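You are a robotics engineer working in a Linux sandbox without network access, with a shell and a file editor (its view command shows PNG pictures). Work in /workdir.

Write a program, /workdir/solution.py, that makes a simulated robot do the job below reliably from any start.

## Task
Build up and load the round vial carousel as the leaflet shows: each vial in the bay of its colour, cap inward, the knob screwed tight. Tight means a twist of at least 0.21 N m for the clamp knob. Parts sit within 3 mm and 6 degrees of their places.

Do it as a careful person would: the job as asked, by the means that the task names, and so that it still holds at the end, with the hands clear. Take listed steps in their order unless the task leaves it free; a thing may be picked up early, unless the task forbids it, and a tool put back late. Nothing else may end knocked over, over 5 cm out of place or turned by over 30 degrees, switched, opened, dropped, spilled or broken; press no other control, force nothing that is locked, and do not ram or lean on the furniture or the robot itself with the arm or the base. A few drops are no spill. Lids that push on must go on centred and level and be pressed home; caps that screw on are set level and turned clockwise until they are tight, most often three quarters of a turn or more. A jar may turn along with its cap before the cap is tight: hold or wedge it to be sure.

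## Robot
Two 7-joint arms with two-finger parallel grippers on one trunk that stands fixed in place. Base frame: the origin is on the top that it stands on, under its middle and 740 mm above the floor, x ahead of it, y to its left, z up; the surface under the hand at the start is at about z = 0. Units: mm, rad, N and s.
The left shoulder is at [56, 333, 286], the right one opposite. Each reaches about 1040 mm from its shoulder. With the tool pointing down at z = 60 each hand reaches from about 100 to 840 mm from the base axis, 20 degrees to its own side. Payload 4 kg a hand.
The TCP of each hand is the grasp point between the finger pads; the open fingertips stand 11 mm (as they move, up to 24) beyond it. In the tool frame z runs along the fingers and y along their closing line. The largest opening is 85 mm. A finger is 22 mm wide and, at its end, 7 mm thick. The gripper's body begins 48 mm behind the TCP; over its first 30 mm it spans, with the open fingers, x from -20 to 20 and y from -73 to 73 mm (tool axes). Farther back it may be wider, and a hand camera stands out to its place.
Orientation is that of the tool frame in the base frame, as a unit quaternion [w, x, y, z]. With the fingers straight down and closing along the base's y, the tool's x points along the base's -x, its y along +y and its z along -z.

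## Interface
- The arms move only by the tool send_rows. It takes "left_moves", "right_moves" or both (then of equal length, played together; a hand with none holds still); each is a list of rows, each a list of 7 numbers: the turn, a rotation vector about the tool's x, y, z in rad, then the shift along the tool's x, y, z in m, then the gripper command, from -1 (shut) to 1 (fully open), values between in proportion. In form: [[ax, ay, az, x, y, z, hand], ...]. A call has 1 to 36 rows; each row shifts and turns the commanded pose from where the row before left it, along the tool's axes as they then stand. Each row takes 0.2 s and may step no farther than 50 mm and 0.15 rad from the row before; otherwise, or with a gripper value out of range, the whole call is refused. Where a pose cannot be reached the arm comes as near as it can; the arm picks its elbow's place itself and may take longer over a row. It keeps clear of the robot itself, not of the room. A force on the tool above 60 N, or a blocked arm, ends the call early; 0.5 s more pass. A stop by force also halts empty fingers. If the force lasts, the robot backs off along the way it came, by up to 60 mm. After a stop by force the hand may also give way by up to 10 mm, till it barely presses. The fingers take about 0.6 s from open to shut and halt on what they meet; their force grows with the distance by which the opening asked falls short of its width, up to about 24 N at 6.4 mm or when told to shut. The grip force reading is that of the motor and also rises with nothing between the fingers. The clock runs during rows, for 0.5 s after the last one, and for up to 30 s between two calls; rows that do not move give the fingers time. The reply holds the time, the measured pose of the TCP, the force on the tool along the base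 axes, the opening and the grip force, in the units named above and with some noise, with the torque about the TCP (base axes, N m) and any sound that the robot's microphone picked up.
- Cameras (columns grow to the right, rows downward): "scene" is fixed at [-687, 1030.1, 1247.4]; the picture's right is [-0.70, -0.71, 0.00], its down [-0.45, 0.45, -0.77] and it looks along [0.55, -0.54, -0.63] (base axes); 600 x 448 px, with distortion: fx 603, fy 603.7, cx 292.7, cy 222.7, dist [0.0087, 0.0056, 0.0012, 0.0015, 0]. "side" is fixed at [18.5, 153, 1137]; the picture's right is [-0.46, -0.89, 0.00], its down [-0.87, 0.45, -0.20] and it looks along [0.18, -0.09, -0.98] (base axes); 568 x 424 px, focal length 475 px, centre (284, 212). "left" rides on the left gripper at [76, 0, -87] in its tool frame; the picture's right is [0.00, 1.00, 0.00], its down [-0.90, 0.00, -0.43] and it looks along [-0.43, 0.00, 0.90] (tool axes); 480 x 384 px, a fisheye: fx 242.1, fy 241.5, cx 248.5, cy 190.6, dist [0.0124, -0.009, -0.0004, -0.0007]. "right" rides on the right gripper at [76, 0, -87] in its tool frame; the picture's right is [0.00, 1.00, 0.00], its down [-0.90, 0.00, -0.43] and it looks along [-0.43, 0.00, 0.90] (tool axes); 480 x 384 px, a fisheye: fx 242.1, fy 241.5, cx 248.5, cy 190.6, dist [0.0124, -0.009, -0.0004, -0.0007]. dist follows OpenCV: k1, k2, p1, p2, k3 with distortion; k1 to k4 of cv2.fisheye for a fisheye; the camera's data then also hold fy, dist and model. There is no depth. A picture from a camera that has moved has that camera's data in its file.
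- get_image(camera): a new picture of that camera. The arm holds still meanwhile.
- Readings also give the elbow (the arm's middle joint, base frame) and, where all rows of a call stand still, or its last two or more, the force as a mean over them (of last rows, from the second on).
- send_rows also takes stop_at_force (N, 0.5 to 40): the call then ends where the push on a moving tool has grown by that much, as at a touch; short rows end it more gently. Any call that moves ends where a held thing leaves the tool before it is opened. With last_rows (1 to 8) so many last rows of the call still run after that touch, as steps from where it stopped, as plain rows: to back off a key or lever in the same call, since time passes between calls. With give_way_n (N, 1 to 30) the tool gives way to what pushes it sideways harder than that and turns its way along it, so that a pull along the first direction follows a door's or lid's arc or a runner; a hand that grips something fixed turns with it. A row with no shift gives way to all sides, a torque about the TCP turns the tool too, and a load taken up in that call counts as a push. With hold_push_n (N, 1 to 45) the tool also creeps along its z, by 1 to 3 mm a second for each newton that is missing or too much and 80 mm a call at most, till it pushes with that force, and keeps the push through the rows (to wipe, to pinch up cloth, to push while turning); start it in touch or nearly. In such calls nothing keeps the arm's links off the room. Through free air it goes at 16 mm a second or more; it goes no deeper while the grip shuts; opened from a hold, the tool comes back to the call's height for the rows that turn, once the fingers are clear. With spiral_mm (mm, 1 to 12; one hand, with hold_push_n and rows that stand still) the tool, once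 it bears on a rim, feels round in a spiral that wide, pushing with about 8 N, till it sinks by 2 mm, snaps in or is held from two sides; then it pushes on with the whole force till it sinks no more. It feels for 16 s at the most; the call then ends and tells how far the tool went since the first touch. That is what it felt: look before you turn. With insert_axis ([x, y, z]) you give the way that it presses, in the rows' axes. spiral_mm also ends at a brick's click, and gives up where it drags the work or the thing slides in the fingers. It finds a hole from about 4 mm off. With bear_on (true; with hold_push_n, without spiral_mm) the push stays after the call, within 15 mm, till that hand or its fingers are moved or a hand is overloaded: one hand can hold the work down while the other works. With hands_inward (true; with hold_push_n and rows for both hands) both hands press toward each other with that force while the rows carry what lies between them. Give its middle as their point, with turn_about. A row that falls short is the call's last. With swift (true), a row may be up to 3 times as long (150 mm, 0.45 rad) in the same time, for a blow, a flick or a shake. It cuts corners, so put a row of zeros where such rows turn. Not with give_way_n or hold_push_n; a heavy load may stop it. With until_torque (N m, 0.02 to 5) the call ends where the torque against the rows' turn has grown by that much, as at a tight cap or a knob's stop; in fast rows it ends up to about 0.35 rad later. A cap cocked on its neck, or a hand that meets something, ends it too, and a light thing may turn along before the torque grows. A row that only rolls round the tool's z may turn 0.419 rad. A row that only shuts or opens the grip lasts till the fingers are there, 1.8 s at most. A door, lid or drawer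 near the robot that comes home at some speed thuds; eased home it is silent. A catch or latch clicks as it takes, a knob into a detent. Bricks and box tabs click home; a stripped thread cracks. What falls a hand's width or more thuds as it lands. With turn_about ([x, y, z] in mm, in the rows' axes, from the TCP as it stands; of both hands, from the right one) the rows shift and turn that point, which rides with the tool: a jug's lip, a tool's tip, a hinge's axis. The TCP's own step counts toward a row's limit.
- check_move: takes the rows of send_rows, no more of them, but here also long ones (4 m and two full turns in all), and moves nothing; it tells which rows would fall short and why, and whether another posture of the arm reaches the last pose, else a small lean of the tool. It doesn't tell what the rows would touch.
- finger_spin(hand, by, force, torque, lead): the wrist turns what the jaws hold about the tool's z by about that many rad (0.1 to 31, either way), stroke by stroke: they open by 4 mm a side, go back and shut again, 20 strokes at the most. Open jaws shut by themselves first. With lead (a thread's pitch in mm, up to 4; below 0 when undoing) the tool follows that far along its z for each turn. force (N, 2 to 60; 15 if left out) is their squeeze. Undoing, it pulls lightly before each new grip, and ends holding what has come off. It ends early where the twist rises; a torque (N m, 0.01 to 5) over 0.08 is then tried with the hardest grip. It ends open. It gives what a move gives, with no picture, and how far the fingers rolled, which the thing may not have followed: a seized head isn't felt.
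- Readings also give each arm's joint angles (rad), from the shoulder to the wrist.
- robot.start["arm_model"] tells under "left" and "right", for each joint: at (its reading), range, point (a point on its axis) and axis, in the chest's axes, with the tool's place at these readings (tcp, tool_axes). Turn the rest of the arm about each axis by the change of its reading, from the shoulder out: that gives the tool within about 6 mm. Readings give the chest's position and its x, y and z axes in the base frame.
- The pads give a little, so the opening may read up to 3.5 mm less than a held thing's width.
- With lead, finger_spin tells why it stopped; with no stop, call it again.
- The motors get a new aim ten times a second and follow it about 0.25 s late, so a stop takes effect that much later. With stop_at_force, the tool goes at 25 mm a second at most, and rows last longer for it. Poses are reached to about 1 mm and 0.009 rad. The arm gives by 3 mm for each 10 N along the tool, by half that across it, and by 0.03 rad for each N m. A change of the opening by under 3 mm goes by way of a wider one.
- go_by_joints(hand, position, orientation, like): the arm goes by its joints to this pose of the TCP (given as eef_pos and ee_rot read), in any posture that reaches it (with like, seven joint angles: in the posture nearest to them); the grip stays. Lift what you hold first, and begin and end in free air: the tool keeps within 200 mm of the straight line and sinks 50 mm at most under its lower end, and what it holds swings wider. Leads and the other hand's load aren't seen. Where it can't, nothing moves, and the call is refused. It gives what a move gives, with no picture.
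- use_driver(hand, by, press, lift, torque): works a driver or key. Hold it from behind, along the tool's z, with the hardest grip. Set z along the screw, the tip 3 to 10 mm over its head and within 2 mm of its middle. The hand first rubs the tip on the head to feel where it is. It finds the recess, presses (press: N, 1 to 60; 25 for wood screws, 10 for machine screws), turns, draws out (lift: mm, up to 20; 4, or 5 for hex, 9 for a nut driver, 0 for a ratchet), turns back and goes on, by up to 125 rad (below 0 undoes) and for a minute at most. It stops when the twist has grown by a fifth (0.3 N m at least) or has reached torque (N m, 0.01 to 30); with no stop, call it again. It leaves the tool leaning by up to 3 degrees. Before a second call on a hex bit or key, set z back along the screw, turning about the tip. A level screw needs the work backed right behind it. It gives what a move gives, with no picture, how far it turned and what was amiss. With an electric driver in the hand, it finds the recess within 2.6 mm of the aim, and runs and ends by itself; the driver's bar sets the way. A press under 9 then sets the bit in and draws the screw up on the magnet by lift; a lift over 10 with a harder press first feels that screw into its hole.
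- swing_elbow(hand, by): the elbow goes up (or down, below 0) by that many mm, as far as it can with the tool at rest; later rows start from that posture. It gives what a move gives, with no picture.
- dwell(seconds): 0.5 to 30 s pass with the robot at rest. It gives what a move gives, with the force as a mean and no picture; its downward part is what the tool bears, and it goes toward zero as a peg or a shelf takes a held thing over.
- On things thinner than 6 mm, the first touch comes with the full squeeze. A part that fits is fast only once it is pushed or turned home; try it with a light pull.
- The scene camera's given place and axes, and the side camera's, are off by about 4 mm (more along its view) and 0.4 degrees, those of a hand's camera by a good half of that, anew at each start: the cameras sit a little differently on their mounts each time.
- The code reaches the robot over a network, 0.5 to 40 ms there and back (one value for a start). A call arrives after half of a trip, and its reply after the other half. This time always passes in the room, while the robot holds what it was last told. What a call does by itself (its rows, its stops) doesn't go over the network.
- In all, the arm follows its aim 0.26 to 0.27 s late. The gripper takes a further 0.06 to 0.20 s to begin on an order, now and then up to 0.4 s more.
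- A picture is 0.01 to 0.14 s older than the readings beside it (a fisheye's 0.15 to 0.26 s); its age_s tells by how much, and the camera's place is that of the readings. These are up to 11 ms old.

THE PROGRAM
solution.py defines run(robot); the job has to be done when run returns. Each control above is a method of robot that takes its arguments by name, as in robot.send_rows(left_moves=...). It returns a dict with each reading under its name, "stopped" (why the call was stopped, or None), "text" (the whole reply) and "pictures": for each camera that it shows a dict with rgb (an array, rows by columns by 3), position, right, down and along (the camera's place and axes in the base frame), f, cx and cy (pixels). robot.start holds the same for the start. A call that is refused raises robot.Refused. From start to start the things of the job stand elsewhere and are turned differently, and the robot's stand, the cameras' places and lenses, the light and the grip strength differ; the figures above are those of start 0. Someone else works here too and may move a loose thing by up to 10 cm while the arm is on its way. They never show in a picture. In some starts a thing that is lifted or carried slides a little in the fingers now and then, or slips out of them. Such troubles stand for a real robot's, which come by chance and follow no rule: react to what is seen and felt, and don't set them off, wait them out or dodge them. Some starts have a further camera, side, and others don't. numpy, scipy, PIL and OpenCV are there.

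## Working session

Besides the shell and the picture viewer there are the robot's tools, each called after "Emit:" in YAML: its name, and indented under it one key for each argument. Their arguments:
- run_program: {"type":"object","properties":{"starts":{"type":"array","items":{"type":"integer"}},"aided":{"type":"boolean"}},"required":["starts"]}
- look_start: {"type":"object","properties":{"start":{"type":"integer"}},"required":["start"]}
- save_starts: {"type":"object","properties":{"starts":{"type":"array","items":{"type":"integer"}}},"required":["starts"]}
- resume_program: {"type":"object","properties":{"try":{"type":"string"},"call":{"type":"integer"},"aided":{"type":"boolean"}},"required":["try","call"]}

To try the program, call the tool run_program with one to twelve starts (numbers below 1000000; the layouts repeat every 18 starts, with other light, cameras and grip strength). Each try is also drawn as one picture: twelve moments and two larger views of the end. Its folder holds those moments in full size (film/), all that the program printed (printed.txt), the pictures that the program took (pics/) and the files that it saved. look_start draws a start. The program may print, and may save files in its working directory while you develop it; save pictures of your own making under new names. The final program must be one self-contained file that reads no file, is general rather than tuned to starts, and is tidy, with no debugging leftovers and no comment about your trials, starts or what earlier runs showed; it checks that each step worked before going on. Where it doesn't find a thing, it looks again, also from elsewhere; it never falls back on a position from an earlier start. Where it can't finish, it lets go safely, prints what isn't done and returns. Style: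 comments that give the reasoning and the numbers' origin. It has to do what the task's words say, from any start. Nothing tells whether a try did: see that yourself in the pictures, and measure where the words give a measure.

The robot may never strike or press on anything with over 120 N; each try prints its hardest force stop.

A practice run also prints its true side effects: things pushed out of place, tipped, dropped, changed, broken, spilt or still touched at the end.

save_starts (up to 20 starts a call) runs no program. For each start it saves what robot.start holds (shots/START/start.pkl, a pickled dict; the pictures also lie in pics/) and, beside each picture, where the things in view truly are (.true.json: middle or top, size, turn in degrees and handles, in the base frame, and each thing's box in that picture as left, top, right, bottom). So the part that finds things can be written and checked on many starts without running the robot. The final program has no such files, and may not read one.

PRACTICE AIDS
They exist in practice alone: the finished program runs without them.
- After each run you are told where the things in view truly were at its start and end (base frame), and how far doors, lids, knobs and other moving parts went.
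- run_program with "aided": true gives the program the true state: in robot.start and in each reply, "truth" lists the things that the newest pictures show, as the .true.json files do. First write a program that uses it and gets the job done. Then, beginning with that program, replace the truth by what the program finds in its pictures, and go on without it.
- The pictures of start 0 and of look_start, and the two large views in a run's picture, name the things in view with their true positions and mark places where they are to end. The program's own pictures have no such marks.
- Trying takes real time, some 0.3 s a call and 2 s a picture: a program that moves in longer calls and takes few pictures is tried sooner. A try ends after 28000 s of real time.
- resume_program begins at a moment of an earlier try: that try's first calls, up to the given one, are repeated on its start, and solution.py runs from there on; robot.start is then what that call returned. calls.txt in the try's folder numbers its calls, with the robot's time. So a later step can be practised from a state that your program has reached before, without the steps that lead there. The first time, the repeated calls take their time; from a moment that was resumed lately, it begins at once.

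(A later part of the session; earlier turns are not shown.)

```bash
cd /workdir; ls; ls prog src tmp | head -150; wc -l prog/*.py; cat build.sh
```

```text
__pycache__
build.sh
cal0.py
cal1.py
cal2.py
dev.py
drops.py
e1.py
ed.py
lab.py
lg.sh
meas.py
mock.py
pics
prog
runs
shots
solution.py
src
start0
t1.py
t10.py
t11.py
t12.py
t13.py
t14.py
t15.py
t16.py
t2.py
t20.py
t21.py
t22.py
t23.py
t3.py
t4.py
t5.py
t6.py
t7.py
t8.py
t9.py
t_dbg.py
t_disc.py
t_ik.py
t_mock.py
t_park.py
tmp
truth.py
v.py
prog:
a_geometry.py
b_robot.py
c_vision.py
d_kit.py
e_arm.py
f_table.py
f_xfallen.py
g_cell.py
h_plan.py
i_job.py

src:
base.py
dev_log.py
dev_noise.py
dev_survey.py
fit0.py
k0.py
p1.py
p10.py
p11.py
p2.py
p3.py
p4.py
p5.py
p6.py
p7.py
p8.py
p9.py
probe_lib.py

tmp:
a.png
b.png
cal0.pkl
cal1.pkl
cal10.pkl
cal11.pkl
cal12.pkl
cal13.pkl
cal14.pkl
cal15.pkl
cal17.pkl
cal2.pkl
cal3.pkl
cal4.pkl
cal5.pkl
cal7.pkl
cal8.pkl
cands.pkl
hleft.png
hright.png
l1.png
l2.png
l3.png
left0.png
m.png
m1.png
m2.png
m3.png
o.png
prog_019
right0.png
scene0.png
side0.png
sides0.png
sides1.png
sides2.png
stock0.pkl
stock1.pkl
stock10.pkl
stock11.pkl
stock12.pkl
stock13.pkl
stock14.pkl
stock15.pkl
stock17.pkl
stock2.pkl
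stock3.pkl
stock4.pkl
stock5.pkl
stock7.pkl
stock8.pkl
survey.pkl
   161 prog/a_geometry.py
   123 prog/b_robot.py
   237 prog/c_vision.py
   277 prog/d_kit.py
   196 prog/e_arm.py
   187 prog/f_table.py
   130 prog/f_xfallen.py
   232 prog/g_cell.py
   214 prog/h_plan.py
   329 prog/i_job.py
  2086 total
#!/bin/bash
# build.sh [dev file]: concatenate the modules into solution.py
cd /workdir; cat prog/[a-y]_*.py ${1:+$1} > solution.py; python3 -m py_compile solution.py && wc -l solution.py
```

```bash
cd /workdir; cat prog/a_*.py prog/b_*.py
```

```text
"""Build up and load the round vial carousel, in the leaflet's order.

Eight fins, four end stops, four vials, the collar, the spider and the knob go onto the disc.
Everything is found with the hand cameras, which are first calibrated on the disc's markings.
Each move is checked against a model of the table top before it is made, each part is felt
into its seat, and each result is looked at before the next step.

Lengths are in mm, angles in rad, and poses are 4 x 4 matrices in the base frame. The sizes of
the kit, the gripper and the furniture were measured in calibrated pictures and by touch.
"""
import math
from contextlib import contextmanager
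from dataclasses import dataclass, field, replace
from functools import cached_property
from itertools import combinations, product

import cv2
import numpy as np
from scipy.optimize import least_squares, linear_sum_assignment
from scipy.sparse.csgraph import dijkstra
from scipy.spatial.distance import cdist
from scipy.spatial.transform import Rotation

PI = math.pi


class Trouble(Exception):
    """A step did not work out; whoever catches this looks again and tries another way."""


@contextmanager
def attempt():
    """Tell of a trouble and carry on after the block."""
    try:
        yield
    except Trouble as trouble:
        print(f"Trouble: {trouble}")


# ---------------------------------------------------------------------------------------------
# Poses and solids
# ---------------------------------------------------------------------------------------------

def shift(x=0.0, y=0.0, z=0.0):
    pose = np.eye(4)
    pose[:3, 3] = x, y, z
    return pose


def turn(axis, angle):
    """The turn about "x", "y" or "z"; an array of angles gives an array of poses."""
    i, j = {"x": (1, 2), "y": (2, 0), "z": (0, 1)}[axis]
    pose = np.zeros(np.shape(angle) + (4, 4)) + np.eye(4)
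    pose[..., i, i] = pose[..., j, j] = np.cos(angle)
    pose[..., j, i] = np.sin(angle)
    pose[..., i, j] = -np.sin(angle)
    return pose


def flat(x, y, yaw=0.0, z=0.0):
    return shift(x, y, z) @ turn("z", yaw)


def twist(vector):
    """The pose made of a shift (first three numbers) and a rotation vector (last three)."""
    pose = shift(*vector[:3])
    pose[:3, :3] = Rotation.from_rotvec(vector[3:]).as_matrix()
    return pose


def untwist(pose):
    return np.r_[pose[:3, 3], Rotation.from_matrix(pose[:3, :3]).as_rotvec()]


def inverse(pose):
    return np.linalg.inv(pose)


def carry(pose, points):
    """Points given in the pose's own frame, in the frame that the pose is given in."""
    return points @ np.swapaxes(pose[..., :3, :3], -1, -2) + pose[..., None, :3, 3]


def about(point, pose):
    """The same turn or shift, made about a point instead of the origin."""
    return shift(*point) @ pose @ shift(*-np.asarray(point))


def yaw_of(pose):
    return math.atan2(pose[1, 0], pose[0, 0])


def wrap(angle):
    return (angle + PI) % (2 * PI) - PI


def length(vectors):
    return np.linalg.norm(vectors, axis=-1)


def apart(a, b):
    """The distance between two poses as seen from above."""
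    return float(length(a[:2, 3] - b[:2, 3]))


def cheapest_way(costs):
    """The stops after stop 0 on the cheapest way to stop 1; none if there is no way.
    costs[i, j] is what the step from i to j costs, or infinite."""
    before = dijkstra(costs, indices=0, return_predecessors=True)[1]
    way = [1]
    while before[way[0]] > 0:
        way.insert(0, before[way[0]])
    return way if before[1] >= 0 else []


def box(x, y, z, rounding=0.0, frame=np.eye(4)):
    """A solid between the given (low, high) bounds, as (frame, half sizes, rounding, coat).
    Rounding its upright edges by half its width makes it a cylinder."""
    low, high = np.array([x, y, z], float).T
    return frame @ shift(*(low + high) / 2), (high - low) / 2, rounding, 0.0


def cylinder(radius, z, frame=np.eye(4)):
    return box((-radius, radius), (-radius, radius), z, radius, frame)


def ball(place, radius):
    """A point with a coat."""
    return shift(*place), np.zeros(3), 0.0, radius


def moved(pose, solids):
    return [(pose @ frame, *sizes) for frame, *sizes in solids]


def distance_to(solids, points):
    """The signed distance from each point to the nearest of the solids."""
    frames, halves, roundings, coats = (np.array(column) for column in zip(*solids))
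    local = np.abs(carry(inverse(frames), points.reshape(-1, 3))) - halves[:, None]
    plan = local[..., :2] + roundings[:, None, None]
    side = length(np.maximum(plan, 0)) + np.minimum(plan.max(-1), 0) - roundings[:, None]
    both = np.stack([side, local[..., 2]], -1)
    signed = length(np.maximum(both, 0)) + np.minimum(both.max(-1), 0) - coats[:, None]
    return signed.min(0).reshape(points.shape[:-1])


def hidden(solids, points, eye, margin):
    """Which points the solids, grown by a margin, hide from the eye (rounding is ignored)."""
    if not solids or not len(points):
        return np.zeros(len(points), bool)
    frames, halves, _, coats = (np.array(column) for column in zip(*solids))
    back = inverse(frames)
    start, end = carry(back, eye[None]), carry(back, points)
    halves = (halves + coats[:, None])[:, None] + margin
    way = np.where(np.abs(end - start) < 1e-9, 1e-9, end - start)
    one, two = (-halves - start) / way, (halves - start) / way
    enter, leave = np.minimum(one, two).max(-1), np.maximum(one, two).min(-1)
    # What is met only in the last few mm is what the point itself rests on or in.
    return ((enter < leave) & (leave > 0) & (enter < 1 - 4 / length(way))).any(0)


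# ---------------------------------------------------------------------------------------------
# The robot's shape
# ---------------------------------------------------------------------------------------------

DOWN = np.diag([-1.0, 1.0, -1.0, 1.0])    # fingers down, closing along y, camera towards -x
CAMERA_AT = np.array([76.0, 0.0, -87.0])  # the hand camera's place in the tool frame

# From robot.start["arm_model"]: the shoulder's place, the links' lengths (the last one from the
# wrist to the TCP), the two small sideways steps in the links, and the joints' ranges, here less
# a reserve of 0.05 rad or more. The right arm mirrors the left, and some joints count backwards.
SHOULDER = (60.0, 330.0, 285.8)
UPPER_ARM, FOREARM, HAND = 420.7, 314.4, 309.3
SHOULDER_STEP, ELBOW_STEP = 11.8, -12.8
JOINT_RANGE = np.array([2.9, 2.1, 2.9, 2.48, 2.9, 1.95, 2.95])
MIRROR = {"left": 1.0, "right": -1.0}
JOINT_SIGN = {"left": np.array([-1, 1, 1, 1, 1, 1, 1]), "right": np.array([1, 1, -1, 1, -1, 1, -1])}

# The mast between the arms: its foot, its bracket and its pole.
MAST = [cylinder(47, (0, 95)), box((-112, 76), (-29, 29), (92, 114)), cylinder(20, (95, 1200))]


def pointing(yaw, pitch=0.0):
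    """A hand whose camera looks towards `yaw`, with its fingers leaning that way by `pitch`."""
    return turn("z", yaw) @ turn("y", -pitch) @ DOWN


def shoulder_of(side):
    return np.array(SHOULDER) * (1, MIRROR[side], 1)


def column_of(side):
    """The arm's upright base, with the joint on top of it."""
    foot = shift(*shoulder_of(side)[:2])
    return [cylinder(48, (0, 200), foot), cylinder(62, (200, 340), foot)]


def forward(side, joints):
    """The elbow's and the wrist's places and the tool's pose, for one posture or many."""
    q = np.moveaxis(np.asarray(joints, float) * JOINT_SIGN[side], -1, 0)
    link = shift(*shoulder_of(side)) @ turn("z", q[0]) @ turn("y", q[1])
    link = link @ shift(y=SHOULDER_STEP * MIRROR[side]) @ turn("z", q[2])
    elbow = link @ shift(0, ELBOW_STEP * MIRROR[side], UPPER_ARM)
    wrist = elbow @ turn("y", q[3]) @ shift(z=FOREARM)
    tool = wrist @ turn("z", q[4]) @ turn("y", q[5]) @ turn("z", q[6] - PI) @ shift(z=HAND)
    return elbow[..., :3, 3], wrist[..., :3, 3], tool


def posture(side, tool):
    """The joint angles that reach the tool's pose with the elbow straight up, or None.

    With the elbow up the whole arm stays over the line from its base to its wrist, where there
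    is no furniture. The links' small steps are taken up by solving again for what was missed.
    """
    aim = tool[:3, 3] - HAND * tool[:3, 2] - shoulder_of(side)
    way = aim.copy()
    for _ in range(3):
        bend = (way @ way - UPPER_ARM ** 2 - FOREARM ** 2) / (2 * UPPER_ARM * FOREARM)
        if abs(bend) > 0.95:  # keep off the stretched arm, where small moves need large ones
            return None
        elbow = math.acos(bend)
        lean = (math.atan2(length(way[:2]), way[2])
                - math.atan2(FOREARM * math.sin(elbow), UPPER_ARM + FOREARM * bend))
        heading = math.atan2(way[1], way[0])
        rest = (turn("z", heading) @ turn("y", lean + elbow)).T @ tool
        swing, tilt = math.atan2(rest[1, 2], rest[0, 2]), math.acos(min(1.0, rest[2, 2]))
        if abs(swing) > PI / 2:
            swing, tilt = wrap(swing + PI), -tilt
        rest = (turn("z", swing) @ turn("y", tilt)).T @ rest
        joints = np.array([heading, lean, 0, elbow, swing, tilt, wrap(yaw_of(rest) + PI)])
        joints *= JOINT_SIGN[side]
        way += aim + shoulder_of(side) - forward(side, joints)[1]
    return joints if (np.abs(joints) < JOINT_RANGE).all() else None


def drawn_in(side, heading, roll, bend=2.0):
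    """The posture with the upper arm upright and the fingers down, 250 to 310 mm from its base."""
    joints = np.array([heading, 0.03, 0, bend, 0, PI - 0.03 - bend, 0]) * JOINT_SIGN[side]
    joints[6] = np.clip(roll, -2.8, 2.8)
    return joints


def fingertip(width):
    """How far the fingertips stand beyond the TCP: they swing on 57 mm links, 24 mm beyond it
    when shut and 11 mm when open."""
    return math.sqrt(57.15 ** 2 - (width / 2 - 5.7) ** 2) - 32.85


def hand_balls(width):
    """The gripper as balls (x, y, z, radius) in the tool frame. The fingers are true to size,
    since they work close to things; the rest has 3 to 8 mm to spare."""
    y, tip = width / 2, fingertip(width)
    link = 54 + width / 8
    half = [(x, y + 3.5, tip - 3, 3.3) for x in (-8, 0, 8)]
    half += [(x, y + 6.2, tip - up, 6.2) for x in (-5, 5) for up in (12, 22, 32)]
    half += [(0, y + 13, tip - 46, 15), (0, (y + 13 + link) / 2, tip / 2 - 56, 20),
             (0, link, -67, 18), (0, link, -67 - width / 4, 18), (0, 18, -74, 28),
             (58, 30, -162, 33)]
    middle = [(0, 0, z, 44) for z in (-120, -155, -190, -225, -260)]
    middle += [(-43, 0, -93, 24), (-43, 0, -113, 24), (82, 0, -98, 27), (52, 0, -117, 15)]
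    return np.array(half + [(x, -y, z, r) for x, y, z, r in half] + middle, float)


def hand_solids(width):
    """What the hand hides from its own camera, in the tool frame."""
    y, tip = width / 2, fingertip(width)
    solids = [box((-20, 20), (-75, 75), (-100, -46))]
    for sign in (1, -1):
        solids += [box((-11, 11), sorted((sign * y, sign * (y + 13))), (tip - 42, tip)),
                   box((-17, 17), sorted((sign * y, sign * (y + 45))), (-50, tip - 40))]
    return solids


def arm_balls(side, joints):
    """The middles of the balls that cover the upper arm and the forearm."""
    elbow, wrist, _ = forward(side, joints)
    base = shoulder_of(side)
    return np.stack([base + (elbow - base) * s for s in (0.3, 0.48, 0.65, 0.83, 1)]
                    + [elbow + (wrist - elbow) * s for s in (0.25, 0.5, 0.75, 1)], -2)


ARM_RADIUS = 66.0  # the links are 46 to 55 mm in radius; the rest is a reserve for the elbow's drift
```

```bash
cd /workdir; cat prog/c_*.py prog/d_*.py
```

```text
# ---------------------------------------------------------------------------------------------
# Pictures, and fitting the edges of a known shape to them
# ---------------------------------------------------------------------------------------------

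def sample(image, pixels):
    """The image's values at an array of (column, row), interpolated."""
    places = pixels.astype(np.float32).reshape(-1, pixels.shape[-2], 2)
    values = cv2.remap(image, places, None, cv2.INTER_LINEAR, borderMode=cv2.BORDER_REPLICATE)
    return values.reshape(pixels.shape[:-1] + image.shape[2:])


def edge_field(image, blur):
    """The strength and the direction of an image's edges, as two vectors. The first has twice
    their angle, so that it does not matter which side is the brighter; the second points to it."""
    logs = cv2.GaussianBlur(np.log(image + 20), (0, 0), blur)
    slope = np.gradient(logs, axis=1) + 1j * np.gradient(logs, axis=0)
    lie, rise = (slope ** 2).sum(-1), slope.sum(-1) / math.sqrt(3)
    strength = np.sqrt(np.abs(lie)) + 1e-6
    scale = strength + 0.06 / blur  # any clear edge counts about the same
    lie, rise = lie / (strength * scale), rise / scale
    return np.dstack([lie.real, lie.imag, rise.real, rise.imag]).astype(np.float32)


class View:
    """One picture with its camera. `given` is where the robot says the camera is, `pose` is that
    corrected by the calibration, and `blocks` are the solids of the hand that carries it.

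    A shade is (log red/green, log blue/green, log green). Taken relative to the bare table's, it
    is free of the camera's cast and of the light's strength.
    """

    def __init__(self, picture, mount=np.eye(4), table=np.zeros(3), blocks=()):
        self.given = np.eye(4)
        self.given[:3] = np.array([picture[k] for k in ("right", "down", "along", "position")]).T
        self.pose, self.table, self.blocks = self.given @ mount, table, list(blocks)
        self.focal = np.array([picture["f"], picture.get("fy", picture["f"])])
        self.middle = np.array([picture["cx"], picture["cy"]])
        self.fisheye = picture.get("model") == "fisheye"
        self.bend = picture.get("dist", (0, 0, 0, 0))
        self.image = cv2.GaussianBlur(np.asarray(picture["rgb"], np.float32), (0, 0), 0.6)
        logs = np.log(self.image + 8)  # the 8 keeps the grain in dark places small
        tint = cv2.GaussianBlur(logs[..., ::2] - logs[..., 1:2], (0, 0), 0.6)
        self.shades = np.dstack([tint, logs[..., 1]])

    @property
    def eye(self):
        return self.pose[:3, 3]

    def project(self, points):
        local = (points - self.eye) @ self.pose[:3, :3]
        off = length(local[..., :2]) + 1e-9
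        if self.fisheye:
            angle, terms = np.arctan2(off, local[..., 2]), self.bend[:4]
        else:  # the fixed cameras serve only for a first guess, so two terms are enough
            angle, terms = np.minimum(off / np.maximum(local[..., 2], 1), 2), self.bend[:2]
        radius = angle * np.polyval([*terms[::-1], 1], angle ** 2)
        return self.middle + self.focal * local[..., :2] * (radius / off)[..., None]

    def sees(self, points, solids=(), margin=1.0):
        """Which points lie in the picture (a fisheye's ends 1.08 rad off its axis), unhidden."""
        pixels = self.project(points)
        inside = ((pixels > 3) & (pixels < np.array(self.image.shape[1::-1]) - 4)).all(-1)
        if self.fisheye:
            inside &= length(pixels - self.middle) < 1.08 * self.focal[0]
        inside[inside] = ~hidden(self.blocks + list(solids), points[inside], self.eye, margin)
        return inside

    def shade(self, points):
        return sample(self.shades, self.project(points)) - self.table

    def worth(self, points):
        """How much this view counts at points of a level face: more where its pixels are fine."""
        sight = self.eye - points
        density = self.focal[0] ** 2 * sight[..., 2] / length(sight) ** 3  # pixels a square mm
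        return np.minimum(density, 1.0) ** 2

    def outline(self, rows):
        """Where edge points lie in the picture, and the direction to the right of their edges."""
        pixels = self.project(rows[:, :3])
        along = self.project(rows[:, :3] + 0.5 * rows[:, 3:6]) - pixels
        return pixels, along[:, ::-1] * (-1, 1) / (length(along)[:, None] + 1e-9)

    def edges(self, rows, reach):
        """The strongest edge within `reach` pixels across each point of an outline: where it
        is, the outline's normal in the picture, and whether there was one."""
        pixels, across = self.outline(rows)
        along = across[:, ::-1] * (1, -1)
        steps = np.arange(-reach - 0.75, reach + 0.76, 0.25)
        line = pixels[:, None] + across[:, None] * steps[:, None]
        profile = sum(sample(self.image, line + k * along[:, None]) for k in (-1, 0, 1)) / 3
        rise = profile[:, 4:] - profile[:, :-4]
        slope = length(rise) * (rise.sum(-1) * rows[:, 13:] >= 0)
        top = slope.argmax(1)
        row, at = np.arange(len(top)), np.clip(top, 1, slope.shape[1] - 2)
        before, peak, after = (slope[row, at + k] for k in (-1, 0, 1))
        offset = steps[at + 2] + (before - after) / 8 / np.minimum(before - 2 * peak + after, -1e-6)
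        # The grain makes slopes of up to 4 grey levels a pixel, and more in bright places.
        found = (top == at) & (peak > 4 + 0.02 * profile.mean((1, 2)))
        return pixels + across * offset[:, None], across, found


def edge(start, end, normal, other=None, smooth=False, spacing=3.0, dark=0):
    """Points along an edge, as rows of (point, tangent, the two faces' normals, smooth, dark).
    A smooth edge shows only as an outline; `dark` is 1 or -1 where the edge's left or right side
    is known to be the darker. Corners are left out, since they blur."""
    start, end = np.array(start, float), np.array(end, float)
    size = length(end - start)
    tangent, inset = (end - start) / size, min(1.2, size / 2)
    count = max(1, round((size - 2 * inset) / spacing))
    other = normal if other is None else other
    return [np.r_[start + tangent * (inset + (size - 2 * inset) * (k + 0.5) / count),
                  tangent, normal, other, smooth, dark] for k in range(count)]


def marking(corners, z, spacing=3.0, dark=0):
    """The outline, anticlockwise, of a patch or a hole in a face that looks up."""
    return [row for a, b in zip(corners, corners[1:] + corners[:1])
            for row in edge((*a, z), (*b, z), (0, 0, 1), spacing=spacing, dark=dark)]


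def prism(corners, low, high, smooth=False, spacing=3.0, ends=(0, 1)):
    """The edges of an upright prism whose corners are given anticlockwise."""
    rows, ring = [], np.array(corners, float)
    sides = np.roll(ring, -1, 0) - ring
    normals = np.c_[sides[:, 1], -sides[:, 0], np.zeros(len(ring))] / length(sides)[:, None]
    for k, (a, b) in enumerate(zip(ring, ring + sides)):
        for end in ends:
            z = (low, high)[end]
            rows += edge((*a, z), (*b, z), normals[k], (0, 0, 2 * end - 1), spacing=spacing)
        rows += edge((*a, low), (*a, high), normals[k], normals[k - 1], smooth, spacing)
    return rows


def rectangle(x, y):
    return [(x[0], y[0]), (x[1], y[0]), (x[1], y[1]), (x[0], y[1])]


def circle(radius, count=24):
    return [(radius * math.cos(a), radius * math.sin(a)) for a in np.arange(count) * 2 * PI / count]


def rounded_square(half, radius):
    return [((half - radius) * sx + radius * math.cos(a), (half - radius) * sy + radius * math.sin(a))
            for k, (sx, sy) in enumerate(((1, 1), (-1, 1), (-1, -1), (1, -1)))
            for a in (k + np.array([0, 0.5, 1])) * PI / 2]


def placed(pose, rows):
    """Rows of edge points, moved by a pose."""
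    rows = np.array(rows)
    directions = [rows[:, k:k + 3] @ pose[:3, :3].T for k in (3, 6, 9)]
    return np.c_[carry(pose, rows[:, :3]), np.hstack(directions), rows[:, 12:]]


def facing(rows, eye):
    """Which edge points can be seen from the eye, as far as their own faces go."""
    sight = eye - rows[:, :3]
    one, two = ((rows[:, k:k + 3] * sight).sum(1) > 0 for k in (6, 9))
    end_on = np.abs((rows[:, 3:6] * sight).sum(1)) > 0.96 * length(sight)
    return np.where(rows[:, 12] > 0, one != two, one | two) & ~end_on


def visible(rows, pose, view, solids=()):
    """Those of a shape's edge points that the view shows when the shape has this pose."""
    there = placed(pose, rows)
    return rows[facing(there, view.eye) & view.sees(there[:, :3], solids)]


def match(rows, pose, view, reach):
    """The points of a shape that have an edge of the picture nearby, with that edge."""
    if not len(rows):
        return np.zeros((0, 3)), np.zeros((0, 2)), np.zeros((0, 2))
    pixels, across, found = view.edges(placed(pose, rows), reach)
    return rows[found, :3], pixels[found], across[found]


def misfit(matched, pose, view):
    points, pixels, across = matched
    return ((view.project(carry(pose, points)) - pixels) * across).sum(1)


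def search(rows, pose, views, span, step, yaws=(0.0,), solids=(), axes=np.eye(4)):
    """The pose, within `span` of the given one along the x and y of `axes` and turned by one of
    `yaws` about their z, whose edges lie best on the views' edges; and how well, from 0 to 1."""
    ticks = np.arange(-round(span / step), round(span / step) + 1) * step
    offsets = np.array([(x, y, 0) for x in ticks for y in ticks]) @ axes[:3, :3].T
    turned = [about(pose[:3, 3], twist(np.r_[0, 0, 0, yaw * axes[:3, 2]])) @ pose for yaw in yaws]
    totals, counts = np.zeros((len(yaws), len(offsets))), np.full((len(yaws), 1), 5.0)
    for view in views:
        pixel = length(pose[:3, 3] - view.eye) / view.focal[0]
        edges = edge_field(view.image, max(0.7, 0.6 * step / pixel))
        for k, guess in enumerate(turned):
            there = placed(guess, rows)
            there = there[facing(there, view.eye) & view.sees(there[:, :3], solids)]
            there = there[::len(there) // 250 + 1]
            if len(there):
                across, dark = view.outline(there)[1], there[:, 13:]
                angle = 2 * np.arctan2(across[:, 1], across[:, 0])
                wanted = np.c_[np.c_[np.cos(angle), np.sin(angle)] * (dark == 0), across * dark]
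                values = sample(edges, view.project(there[:, :3] + offsets[:, None]))
                totals[k] += (values * wanted).sum((1, 2))
                counts[k] += len(there)
    k, best = np.unravel_index((totals / counts).argmax(), totals.shape)
    return shift(*offsets[best]) @ turned[k], (totals / counts)[k, best]


ON_TABLE = (3.0, 3.0, 0, 0, 0, 0.1)  # a thing at rest can only shift sideways and turn


def refine(rows, pose, views, solids=(), slack=ON_TABLE, axes=np.eye(4), reach=2.0):
    """Fit a pose that is right to about `reach` pixels. `slack` tells how far it may plausibly be
    off in each shift and turn, along `axes` and about the middle of the shape.
    Gives the pose, the share of visible points that lie on an edge, and their number."""
    slack = np.array(slack, float)
    free = slack > 0
    frame = shift(*carry(pose, rows[:, :3]).mean(0) - axes[:3, 3]) @ axes
    rest = inverse(frame) @ pose
    shown = [visible(rows, pose, view, solids) for view in views]

    def posed(change):
        vector = np.zeros(6)
        vector[free] = change * slack[free]
        return frame @ twist(vector) @ rest

    def misfits(change):
        guess = posed(change)
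        return np.concatenate([misfit(m, guess, v) for m, v in zip(matches, views)] + [0.3 * change])

    change = np.zeros(free.sum())
    for near in (*np.arange(reach, 1.5, -1.0), 1.25, 1.25):
        matches = [match(r, posed(change), view, near) for r, view in zip(shown, views)]
        change = least_squares(misfits, change, loss="cauchy", f_scale=max(0.4, near / 4), xtol=1e-4).x
    count = sum(len(r) for r in shown)
    on_edge = (np.abs(misfits(change)[:-len(change)]) < 0.8).sum()
    return posed(change), on_edge / max(count, 1), count


# ---------------------------------------------------------------------------------------------
# The kit
# ---------------------------------------------------------------------------------------------

# The kit's four colours as (log red/green, log blue/green), in the bays' anticlockwise order,
# and the blue of the table. The cameras' casts move them by about 0.05.
COLOURS = {"purple": (0.47, 0.62), "teal": (-0.82, 0.0), "pink": (0.58, 0.21), "orange": (0.67, -0.82)}
TABLE_BLUE = np.array([-0.06, 0.065])

# The disc's frame has its origin on the table under the post and its x along the purple bay.
DISC_TOP, POCKET_FLOOR, DISC_RADIUS = 31.1, 21.1, 145.0
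DENT_AT = 106.7  # four finger dents, 50 x 26, lie between the bays
BAYS = {name: turn("z", k * PI / 2) for k, name in enumerate(COLOURS)}


def disc_edges():
    """The strips of colour, which are flat and so look alike from all sides; and all edges.
    Many of these run only 3 mm apart, and are told apart by which side is the bright disc."""
    strips = marking(rectangle((63, 121), (16, 28)), DISC_TOP, 4, dark=1)
    strips += marking(rectangle((63, 121), (-28, -16)), DISC_TOP, 4, dark=1)
    pockets = marking(rectangle((59, 121), (-12.9, 12.9)), DISC_TOP, 5, dark=1)
    pockets += marking(rectangle((123.6, 136.3), (-26.3, 26.3)), DISC_TOP, 5, dark=1)
    end = [(12, -13), (21.2, -9.2), (25, 0), (21.2, 9.2), (12, 13)]
    dent = placed(turn("z", PI / 4) @ shift(DENT_AT),
                  marking(end + [(-x, -y) for x, y in end], DISC_TOP, 4))
    strips = np.vstack([placed(bay, strips) for bay in BAYS.values()])
    others = [placed(bay, rows) for bay in BAYS.values() for rows in (pockets, dent)]
    return strips, np.vstack([strips, *others, marking(circle(DISC_RADIUS, 160), DISC_TOP, dark=-1)])


DISC_STRIPS, DISC_EDGES = disc_edges()
DISC_SOLID = cylinder(DISC_RADIUS, (0, DISC_TOP))
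DISC_SLOTS = np.vstack([placed(bay @ shift(99, t), marking(rectangle((-36.3, 36.3), (-1.8, 1.8)), DISC_TOP))
                        for bay in BAYS.values() for t in (33, -33)])
POST_SOLID = box((-8, 8), (-8, 8), (DISC_TOP, 79.5))
CRADLE_HEIGHT = 12.0  # of a vial's underside in the cradle

# Near its own base an arm can't point straight down, so the hand may lean about the line on
# which its fingers close. That leaves the pads flat on the part.
PITCHES = (0, 0.2, -0.2, 0.4, -0.4, 0.6, -0.6, 0.77, -0.77)


@dataclass(eq=False)
class Grip:
    pose: np.ndarray       # the tool's, in the part's frame
    width: float           # what the fingers close on
    gap: float             # how much wider they open round it
    cost: float = 0.0
    shallow: bool = False  # whether the pads get only a few mm of the part

    @property
    def opening(self):
        return self.width + self.gap


@dataclass(eq=False)
class Kind:
    """A kind of thing. Its frame has its origin in the middle of its foot."""
    name: str
    edges: np.ndarray
    solids: list
    ways: int             # how many times it looks the same in a turn about the upright
    patch: list           # points of a face that looks up, all at one height
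    shade: tuple          # that face's shade
    leeway: tuple         # how far the shade may be off; at twice as much it is something else
    count: int = 1        # how many there are
    base: float = 0.0     # the height of its foot as it is laid out
    holds: list = field(default_factory=list)  # where it can be pinched; the first is the usual place
    gap: float = 14.0     # how much wider the fingers open round that
    axle: str = ""        # the axis about which it is round

    @property
    def middle(self):
        return self.solids[0][0][:3, 3]

    @property
    def core(self):
        """Points inside it, at which every camera sees its shade however it lies."""
        return np.array(self.patch) * (1, 1, 0) + self.middle

    @cached_property
    def likes(self):
        """The turns that leave it looking the same."""
        count = 4 if self.axle == "x" else self.ways
        return about(self.middle, turn(self.axle or "z", np.arange(count) * 2 * PI / count))

    def likeness(self, shades, upright=True):
        """How well shades match, from 0 to 1. A side may be much darker than the top."""
        leeway = np.multiply(self.leeway, 1 if upright else (1.3, 1.3, 2))
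        return np.clip(2 - np.abs((shades - self.shade) / leeway).max(-1), 0, 1)

    @cached_property
    def plain_grips(self):
        """The grips with which it can be put into its seat, pitch by pitch. They pinch it from
        above with the last 18 mm of the pads, whose lowest corner is always at the same height."""
        (place, width), yaws = self.holds[0], max(self.ways, 2)
        return [Grip(place @ shift(z=9 * math.cos(pitch) + 11 * abs(math.sin(pitch)) - 9)
                     @ pointing(yaw, pitch) @ shift(z=9 - fingertip(width)), width, self.gap)
                for pitch in PITCHES for yaw in np.arange(yaws) * 2 * PI / yaws]

    @cached_property
    def odd_grips(self):
        """Grips from all round, for a part that lies awkwardly. The fingertips reach 9 mm past
        the place of the hold or, where what the part lies on is in the way, only 4 mm or 1 mm."""
        grips = [Grip(place @ pointing(yaw, step * PI / 12) @ shift(z=past - fingertip(width)), width, 7.0,
                      0.5 + (9 - past) / 4 + 0.3 * (step % 6 > 0), past < 9)
                 for (place, width), yaw, step, past in product(self.holds, (0, PI), range(24), (9, 4, 1))]

        def free(grip):
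            balls = hand_balls(grip.opening)
            return (distance_to(self.solids, carry(grip.pose, balls[:, :3])) > balls[:, 3]).all()

        return list(filter(free, grips))


def across(axis, width, *places):
    """Holds that pinch a part along one of its axes, as (a frame whose y that is, width)."""
    frame = {"x": turn("z", PI / 2), "y": np.eye(4), "z": turn("x", PI / 2)}[axis]
    return [(shift(*place) @ frame, width) for place in places]


def points(xs, ys, z):
    return [(x, y, z) for x in xs for y in ys]


def fin():
    """A plate of 72 x 34 x 3 whose top corner at -x is cut off. Only its short edges tell its
    place along its length, so those count four times. Being bright metal, it may have any light."""
    profile = [(-36, 0), (36, 0), (36, 34), (-20, 34), (-36, 20)]
    edges = placed(turn("x", PI / 2), prism(profile, -1.5, 1.5, spacing=2.5))
    edges = np.vstack([edges] + [edges[np.abs(edges[:, 4]) > 0.9]] * 3)
    return Kind("fin", edges, [box((-36, 36), (-1.5, 1.5), (0, 34))], 1,
                points(range(-16, 33, 4), [0], 34), (0.14, -0.1, 0.1), (0.1, 0.1, 1.0),
                count=8, holds=across("y", 3, (2, 0, 22), (22, 0, 22), (2, 0, 12), (-22, 0, 12), (22, 0, 12))
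                + across("x", 72, (0, 0, 11)) + across("z", 34, (-6, 0, 17), (22, 0, 17)))


def end_stop():
    """A grey block of 52 x 12 x 33; its rounded edges make it look 0.3 mm smaller all round
    and 1.6 mm lower. The short edges of its top count three times."""
    edges = np.array(prism(rectangle((-25.7, 25.7), (-5.7, 5.7)), 0, 31.4, spacing=2.5))
    edges = np.vstack([edges] + [edges[(np.abs(edges[:, 4]) > 0.9) & (edges[:, 2] > 30)]] * 2)
    return Kind("end stop", edges, [box((-26, 26), (-6, 6), (0, 33))], 2,
                points(range(-20, 21, 4), (-2, 2), 31.4), (0.11, -0.065, 0.2), (0.035, 0.035, 0.4),
                count=4, holds=across("y", 12, *points((0, 15, -15), [0], 22), (0, 0, 11))
                + across("x", 52, (0, 0, 22), (0, 0, 11)) + across("z", 33, *points((0, 15, -15), [0], 16.5)))


def vial(colour):
    """It lies along x, cap first, 60 long and 30 thick. Clear glass has no reliable edges; the
    label's band of colour and its white band have, and so has the cap."""
    edges, lying = [], shift(z=15) @ turn("y", PI / 2)
    for radius, rings in ((15.0, (-23.0, -7.5, 7.5)), (10.4, (26.5, 29.7))):
        ring = circle(radius, 36)
        edges += [row for row in prism(ring, rings[0], rings[-1], smooth=True) if row[12]]
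        for x, (a, b) in product(rings, zip(ring, ring[1:] + ring[:1])):
            edges += edge((*a, x), (*b, x), (a[0] + b[0], a[1] + b[1], 0))
    return Kind(f"{colour} vial", placed(lying, edges), [cylinder(15, (-30, 30), lying)], 1,
                points((-4, 0, 4), (-8, -4, 0, 4, 8), 28), (*(COLOURS[colour] - TABLE_BLUE), 0),
                (0.2, 0.2, 1.5), base=CRADLE_HEIGHT, gap=8, axle="x",
                holds=across("y", 30, (-7, 0, 18.5), (-19, 0, 15), (2, 0, 15)) + across("x", 60, (0, 0, 15)))


def collar():
    edges = prism(rounded_square(18, 3.5), 0, 19.7, smooth=True)
    edges += marking(rectangle((-8.5, 8.5), (-8.5, 8.5)), 19.7)
    return Kind("collar", np.array(edges), [box((-18, 18), (-18, 18), (0, 20), 3)], 4,
                [(*p, 19.7) for p in rounded_square(13, 1) + circle(13, 4)],
                (0.155, -0.1, 0.1), (0.05, 0.05, 0.6),
                holds=across("y", 36, (0, 0, 13), (0, 0, 7)) + across("x", 36, (0, 0, 13), (0, 0, 7))
                + across("z", 20, *points((8, -8), (8, -8), 10)))


def spider():
    """A black hub, 30 square and 14 high, on four thin metal arms."""
    arm = [row for row in marking(rectangle((24, 71.5), (-7, 7)), 2, 4) if row[0] > 24.1]
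    hub = prism(rounded_square(15, 4), 2, 14, smooth=True, ends=(1,))
    solids = [box((-15, 15), (-15, 15), (0, 14), 4), box((-71.5, 71.5), (-7, 7), (0, 2)),
              box((-7, 7), (-71.5, 71.5), (0, 2))]
    return Kind("spider", np.vstack([hub] + [placed(bay, arm) for bay in BAYS.values()]), solids, 4,
                [(*p, 2) for r in (35, 45, 55, 65) for p in circle(r, 4)],
                (0.155, -0.105, 0.1), (0.05, 0.05, 0.6),
                holds=across("y", 30, (0, 0, 13.5)) + across("x", 30, (0, 0, 13.5))
                + across("y", 14, (55, 0, 1), (-55, 0, 1)) + across("x", 14, (0, 55, 1), (0, -55, 1)))


def knob():
    """Black and round; it may be taken from any side, of which eight are tried."""
    return Kind("knob", np.array(prism(circle(15.5), 0, 21, smooth=True)), [cylinder(15.8, (0, 22))], 8,
                [(*p, 21) for r in (4, 9) for p in circle(r, 8)],
                (0.125, -0.09, -0.8), (0.06, 0.06, 0.45), axle="z",
                holds=across("y", 31.5, (0, 0, 17), (0, 0, 11)) + across("x", 31.5, (0, 0, 11))
                + across("z", 22, (0, 0, 11)))


def rack():
    """A dark block of 86 x 274 x 14, with eight slots 34 mm apart across its length."""
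    edges = prism(rectangle((-43, 43), (-137, 137)), 0, 14, spacing=5, ends=(1,))
    return Kind("rack", np.array(edges), [box((-43, 43), (-137, 137), (0, 14))], 2,
                points((-36, -18, 0, 18, 36), range(-102, 103, 34), 14),
                (0.08, -0.05, -0.65), (0.05, 0.05, 0.35))


def leaflet():
    """A board, 421 wide and 320 long, that leans back by 0.6 rad on a stand."""
    edges = edge((0, -210, 2), (0, 210, 2), (0, 0, 1), spacing=8)
    for y in (-210.5, 210.5):
        edges += edge((0, y, 2), (90, y, 133), (0, 0, 1), spacing=4)
    solids = [box((-3, 130), (-214, 214), (0, 325), frame=turn("y", 0.6)), box((0, 205), (-214, 214), (0, 8))]
    return Kind("leaflet", np.array(edges), solids, 1, points((8, 16), range(-205, 206, 10), 2),
                (0.13, -0.18, 0.4), (0.06, 0.06, 0.5))


FIN, STOP, COLLAR, SPIDER, KNOB = fin(), end_stop(), collar(), spider(), knob()
VIALS = {colour: vial(colour) for colour in COLOURS}
PARTS = [FIN, STOP, *VIALS.values(), COLLAR, SPIDER, KNOB]
RACK, LEAFLET = rack(), leaflet()
RACK_SLOTS = [shift(0, 34 * (k - 3.5), 5) for k in range(8)]
RACK_LINES = np.vstack([placed(slot, marking(rectangle((-36.3, 36.3), (-1.8, 1.8)), 9)) for slot in RACK_SLOTS])
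CRADLE_SOLID = box((-29, 11), (-27, 27), (-CRADLE_HEIGHT, 7))  # the cradle's part under a vial


@dataclass(eq=False)
class Seat:
    """A part's place in the disc's frame. `rim` is the height of its foot where it would rest if
    it missed the way in, and at `above` it is clear of everything round that place."""
    kind: Kind
    pose: np.ndarray
    rim: float
    above: float
    name: str


def leaflet_steps():
    """The seats, step by step as the leaflet has them; within a step the order is free."""
    def fins(*colours):
        return [Seat(FIN, BAYS[c] @ shift(99, t, POCKET_FLOOR), DISC_TOP, 66, f"fin at the {c} bay")
                for c in colours for t in (33, -33)]

    stops = [Seat(STOP, bay @ flat(130, 0, PI / 2, POCKET_FLOOR), DISC_TOP, 66, f"end stop at the {c} bay")
             for c, bay in BAYS.items()]
    # A vial rests on the two edges of its pocket, 7.4 mm deep in it.
    vials = [Seat(VIALS[c], bay @ flat(90, 0, PI, 23.7), DISC_TOP, 66, f"{c} vial") for c, bay in BAYS.items()]
    # The square post ends 63 mm high and its threaded stud 79 mm high.
    return [fins("purple", "orange"), fins("teal", "pink"), stops, vials,
            [Seat(COLLAR, shift(z=DISC_TOP), 64, 92, "collar")],
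            [Seat(SPIDER, shift(z=50.6), 64, 92, "spider")],
            [Seat(KNOB, shift(z=64.6), 79, 92, "knob")]]


@dataclass(eq=False)
class Thing:
    kind: Kind
    pose: np.ndarray
    seat: Seat = None
    fallen: bool = False

    def solids(self):
        return moved(self.pose, self.kind.solids)

    @property
    def middle(self):
        return carry(self.pose, self.kind.middle[None])[0]

    @property
    def lowest(self):
        return carry(self.pose, self.kind.edges[:, :3])[:, 2].min()

    def sits_at(self, pose):
        """Whether it is there, as far as pictures can tell: within 2.5 mm and 10 degrees."""
        angles = [length(untwist(inverse(pose) @ self.pose @ like)[3:]) for like in self.kind.likes]
        if self.kind.axle:
            axle = "xyz".index(self.kind.axle)
            angles = [length(pose[:3, axle] - self.pose[:3, axle])]
        return length(self.middle - Thing(self.kind, pose).middle) < 2.5 and min(angles) < 0.18
```

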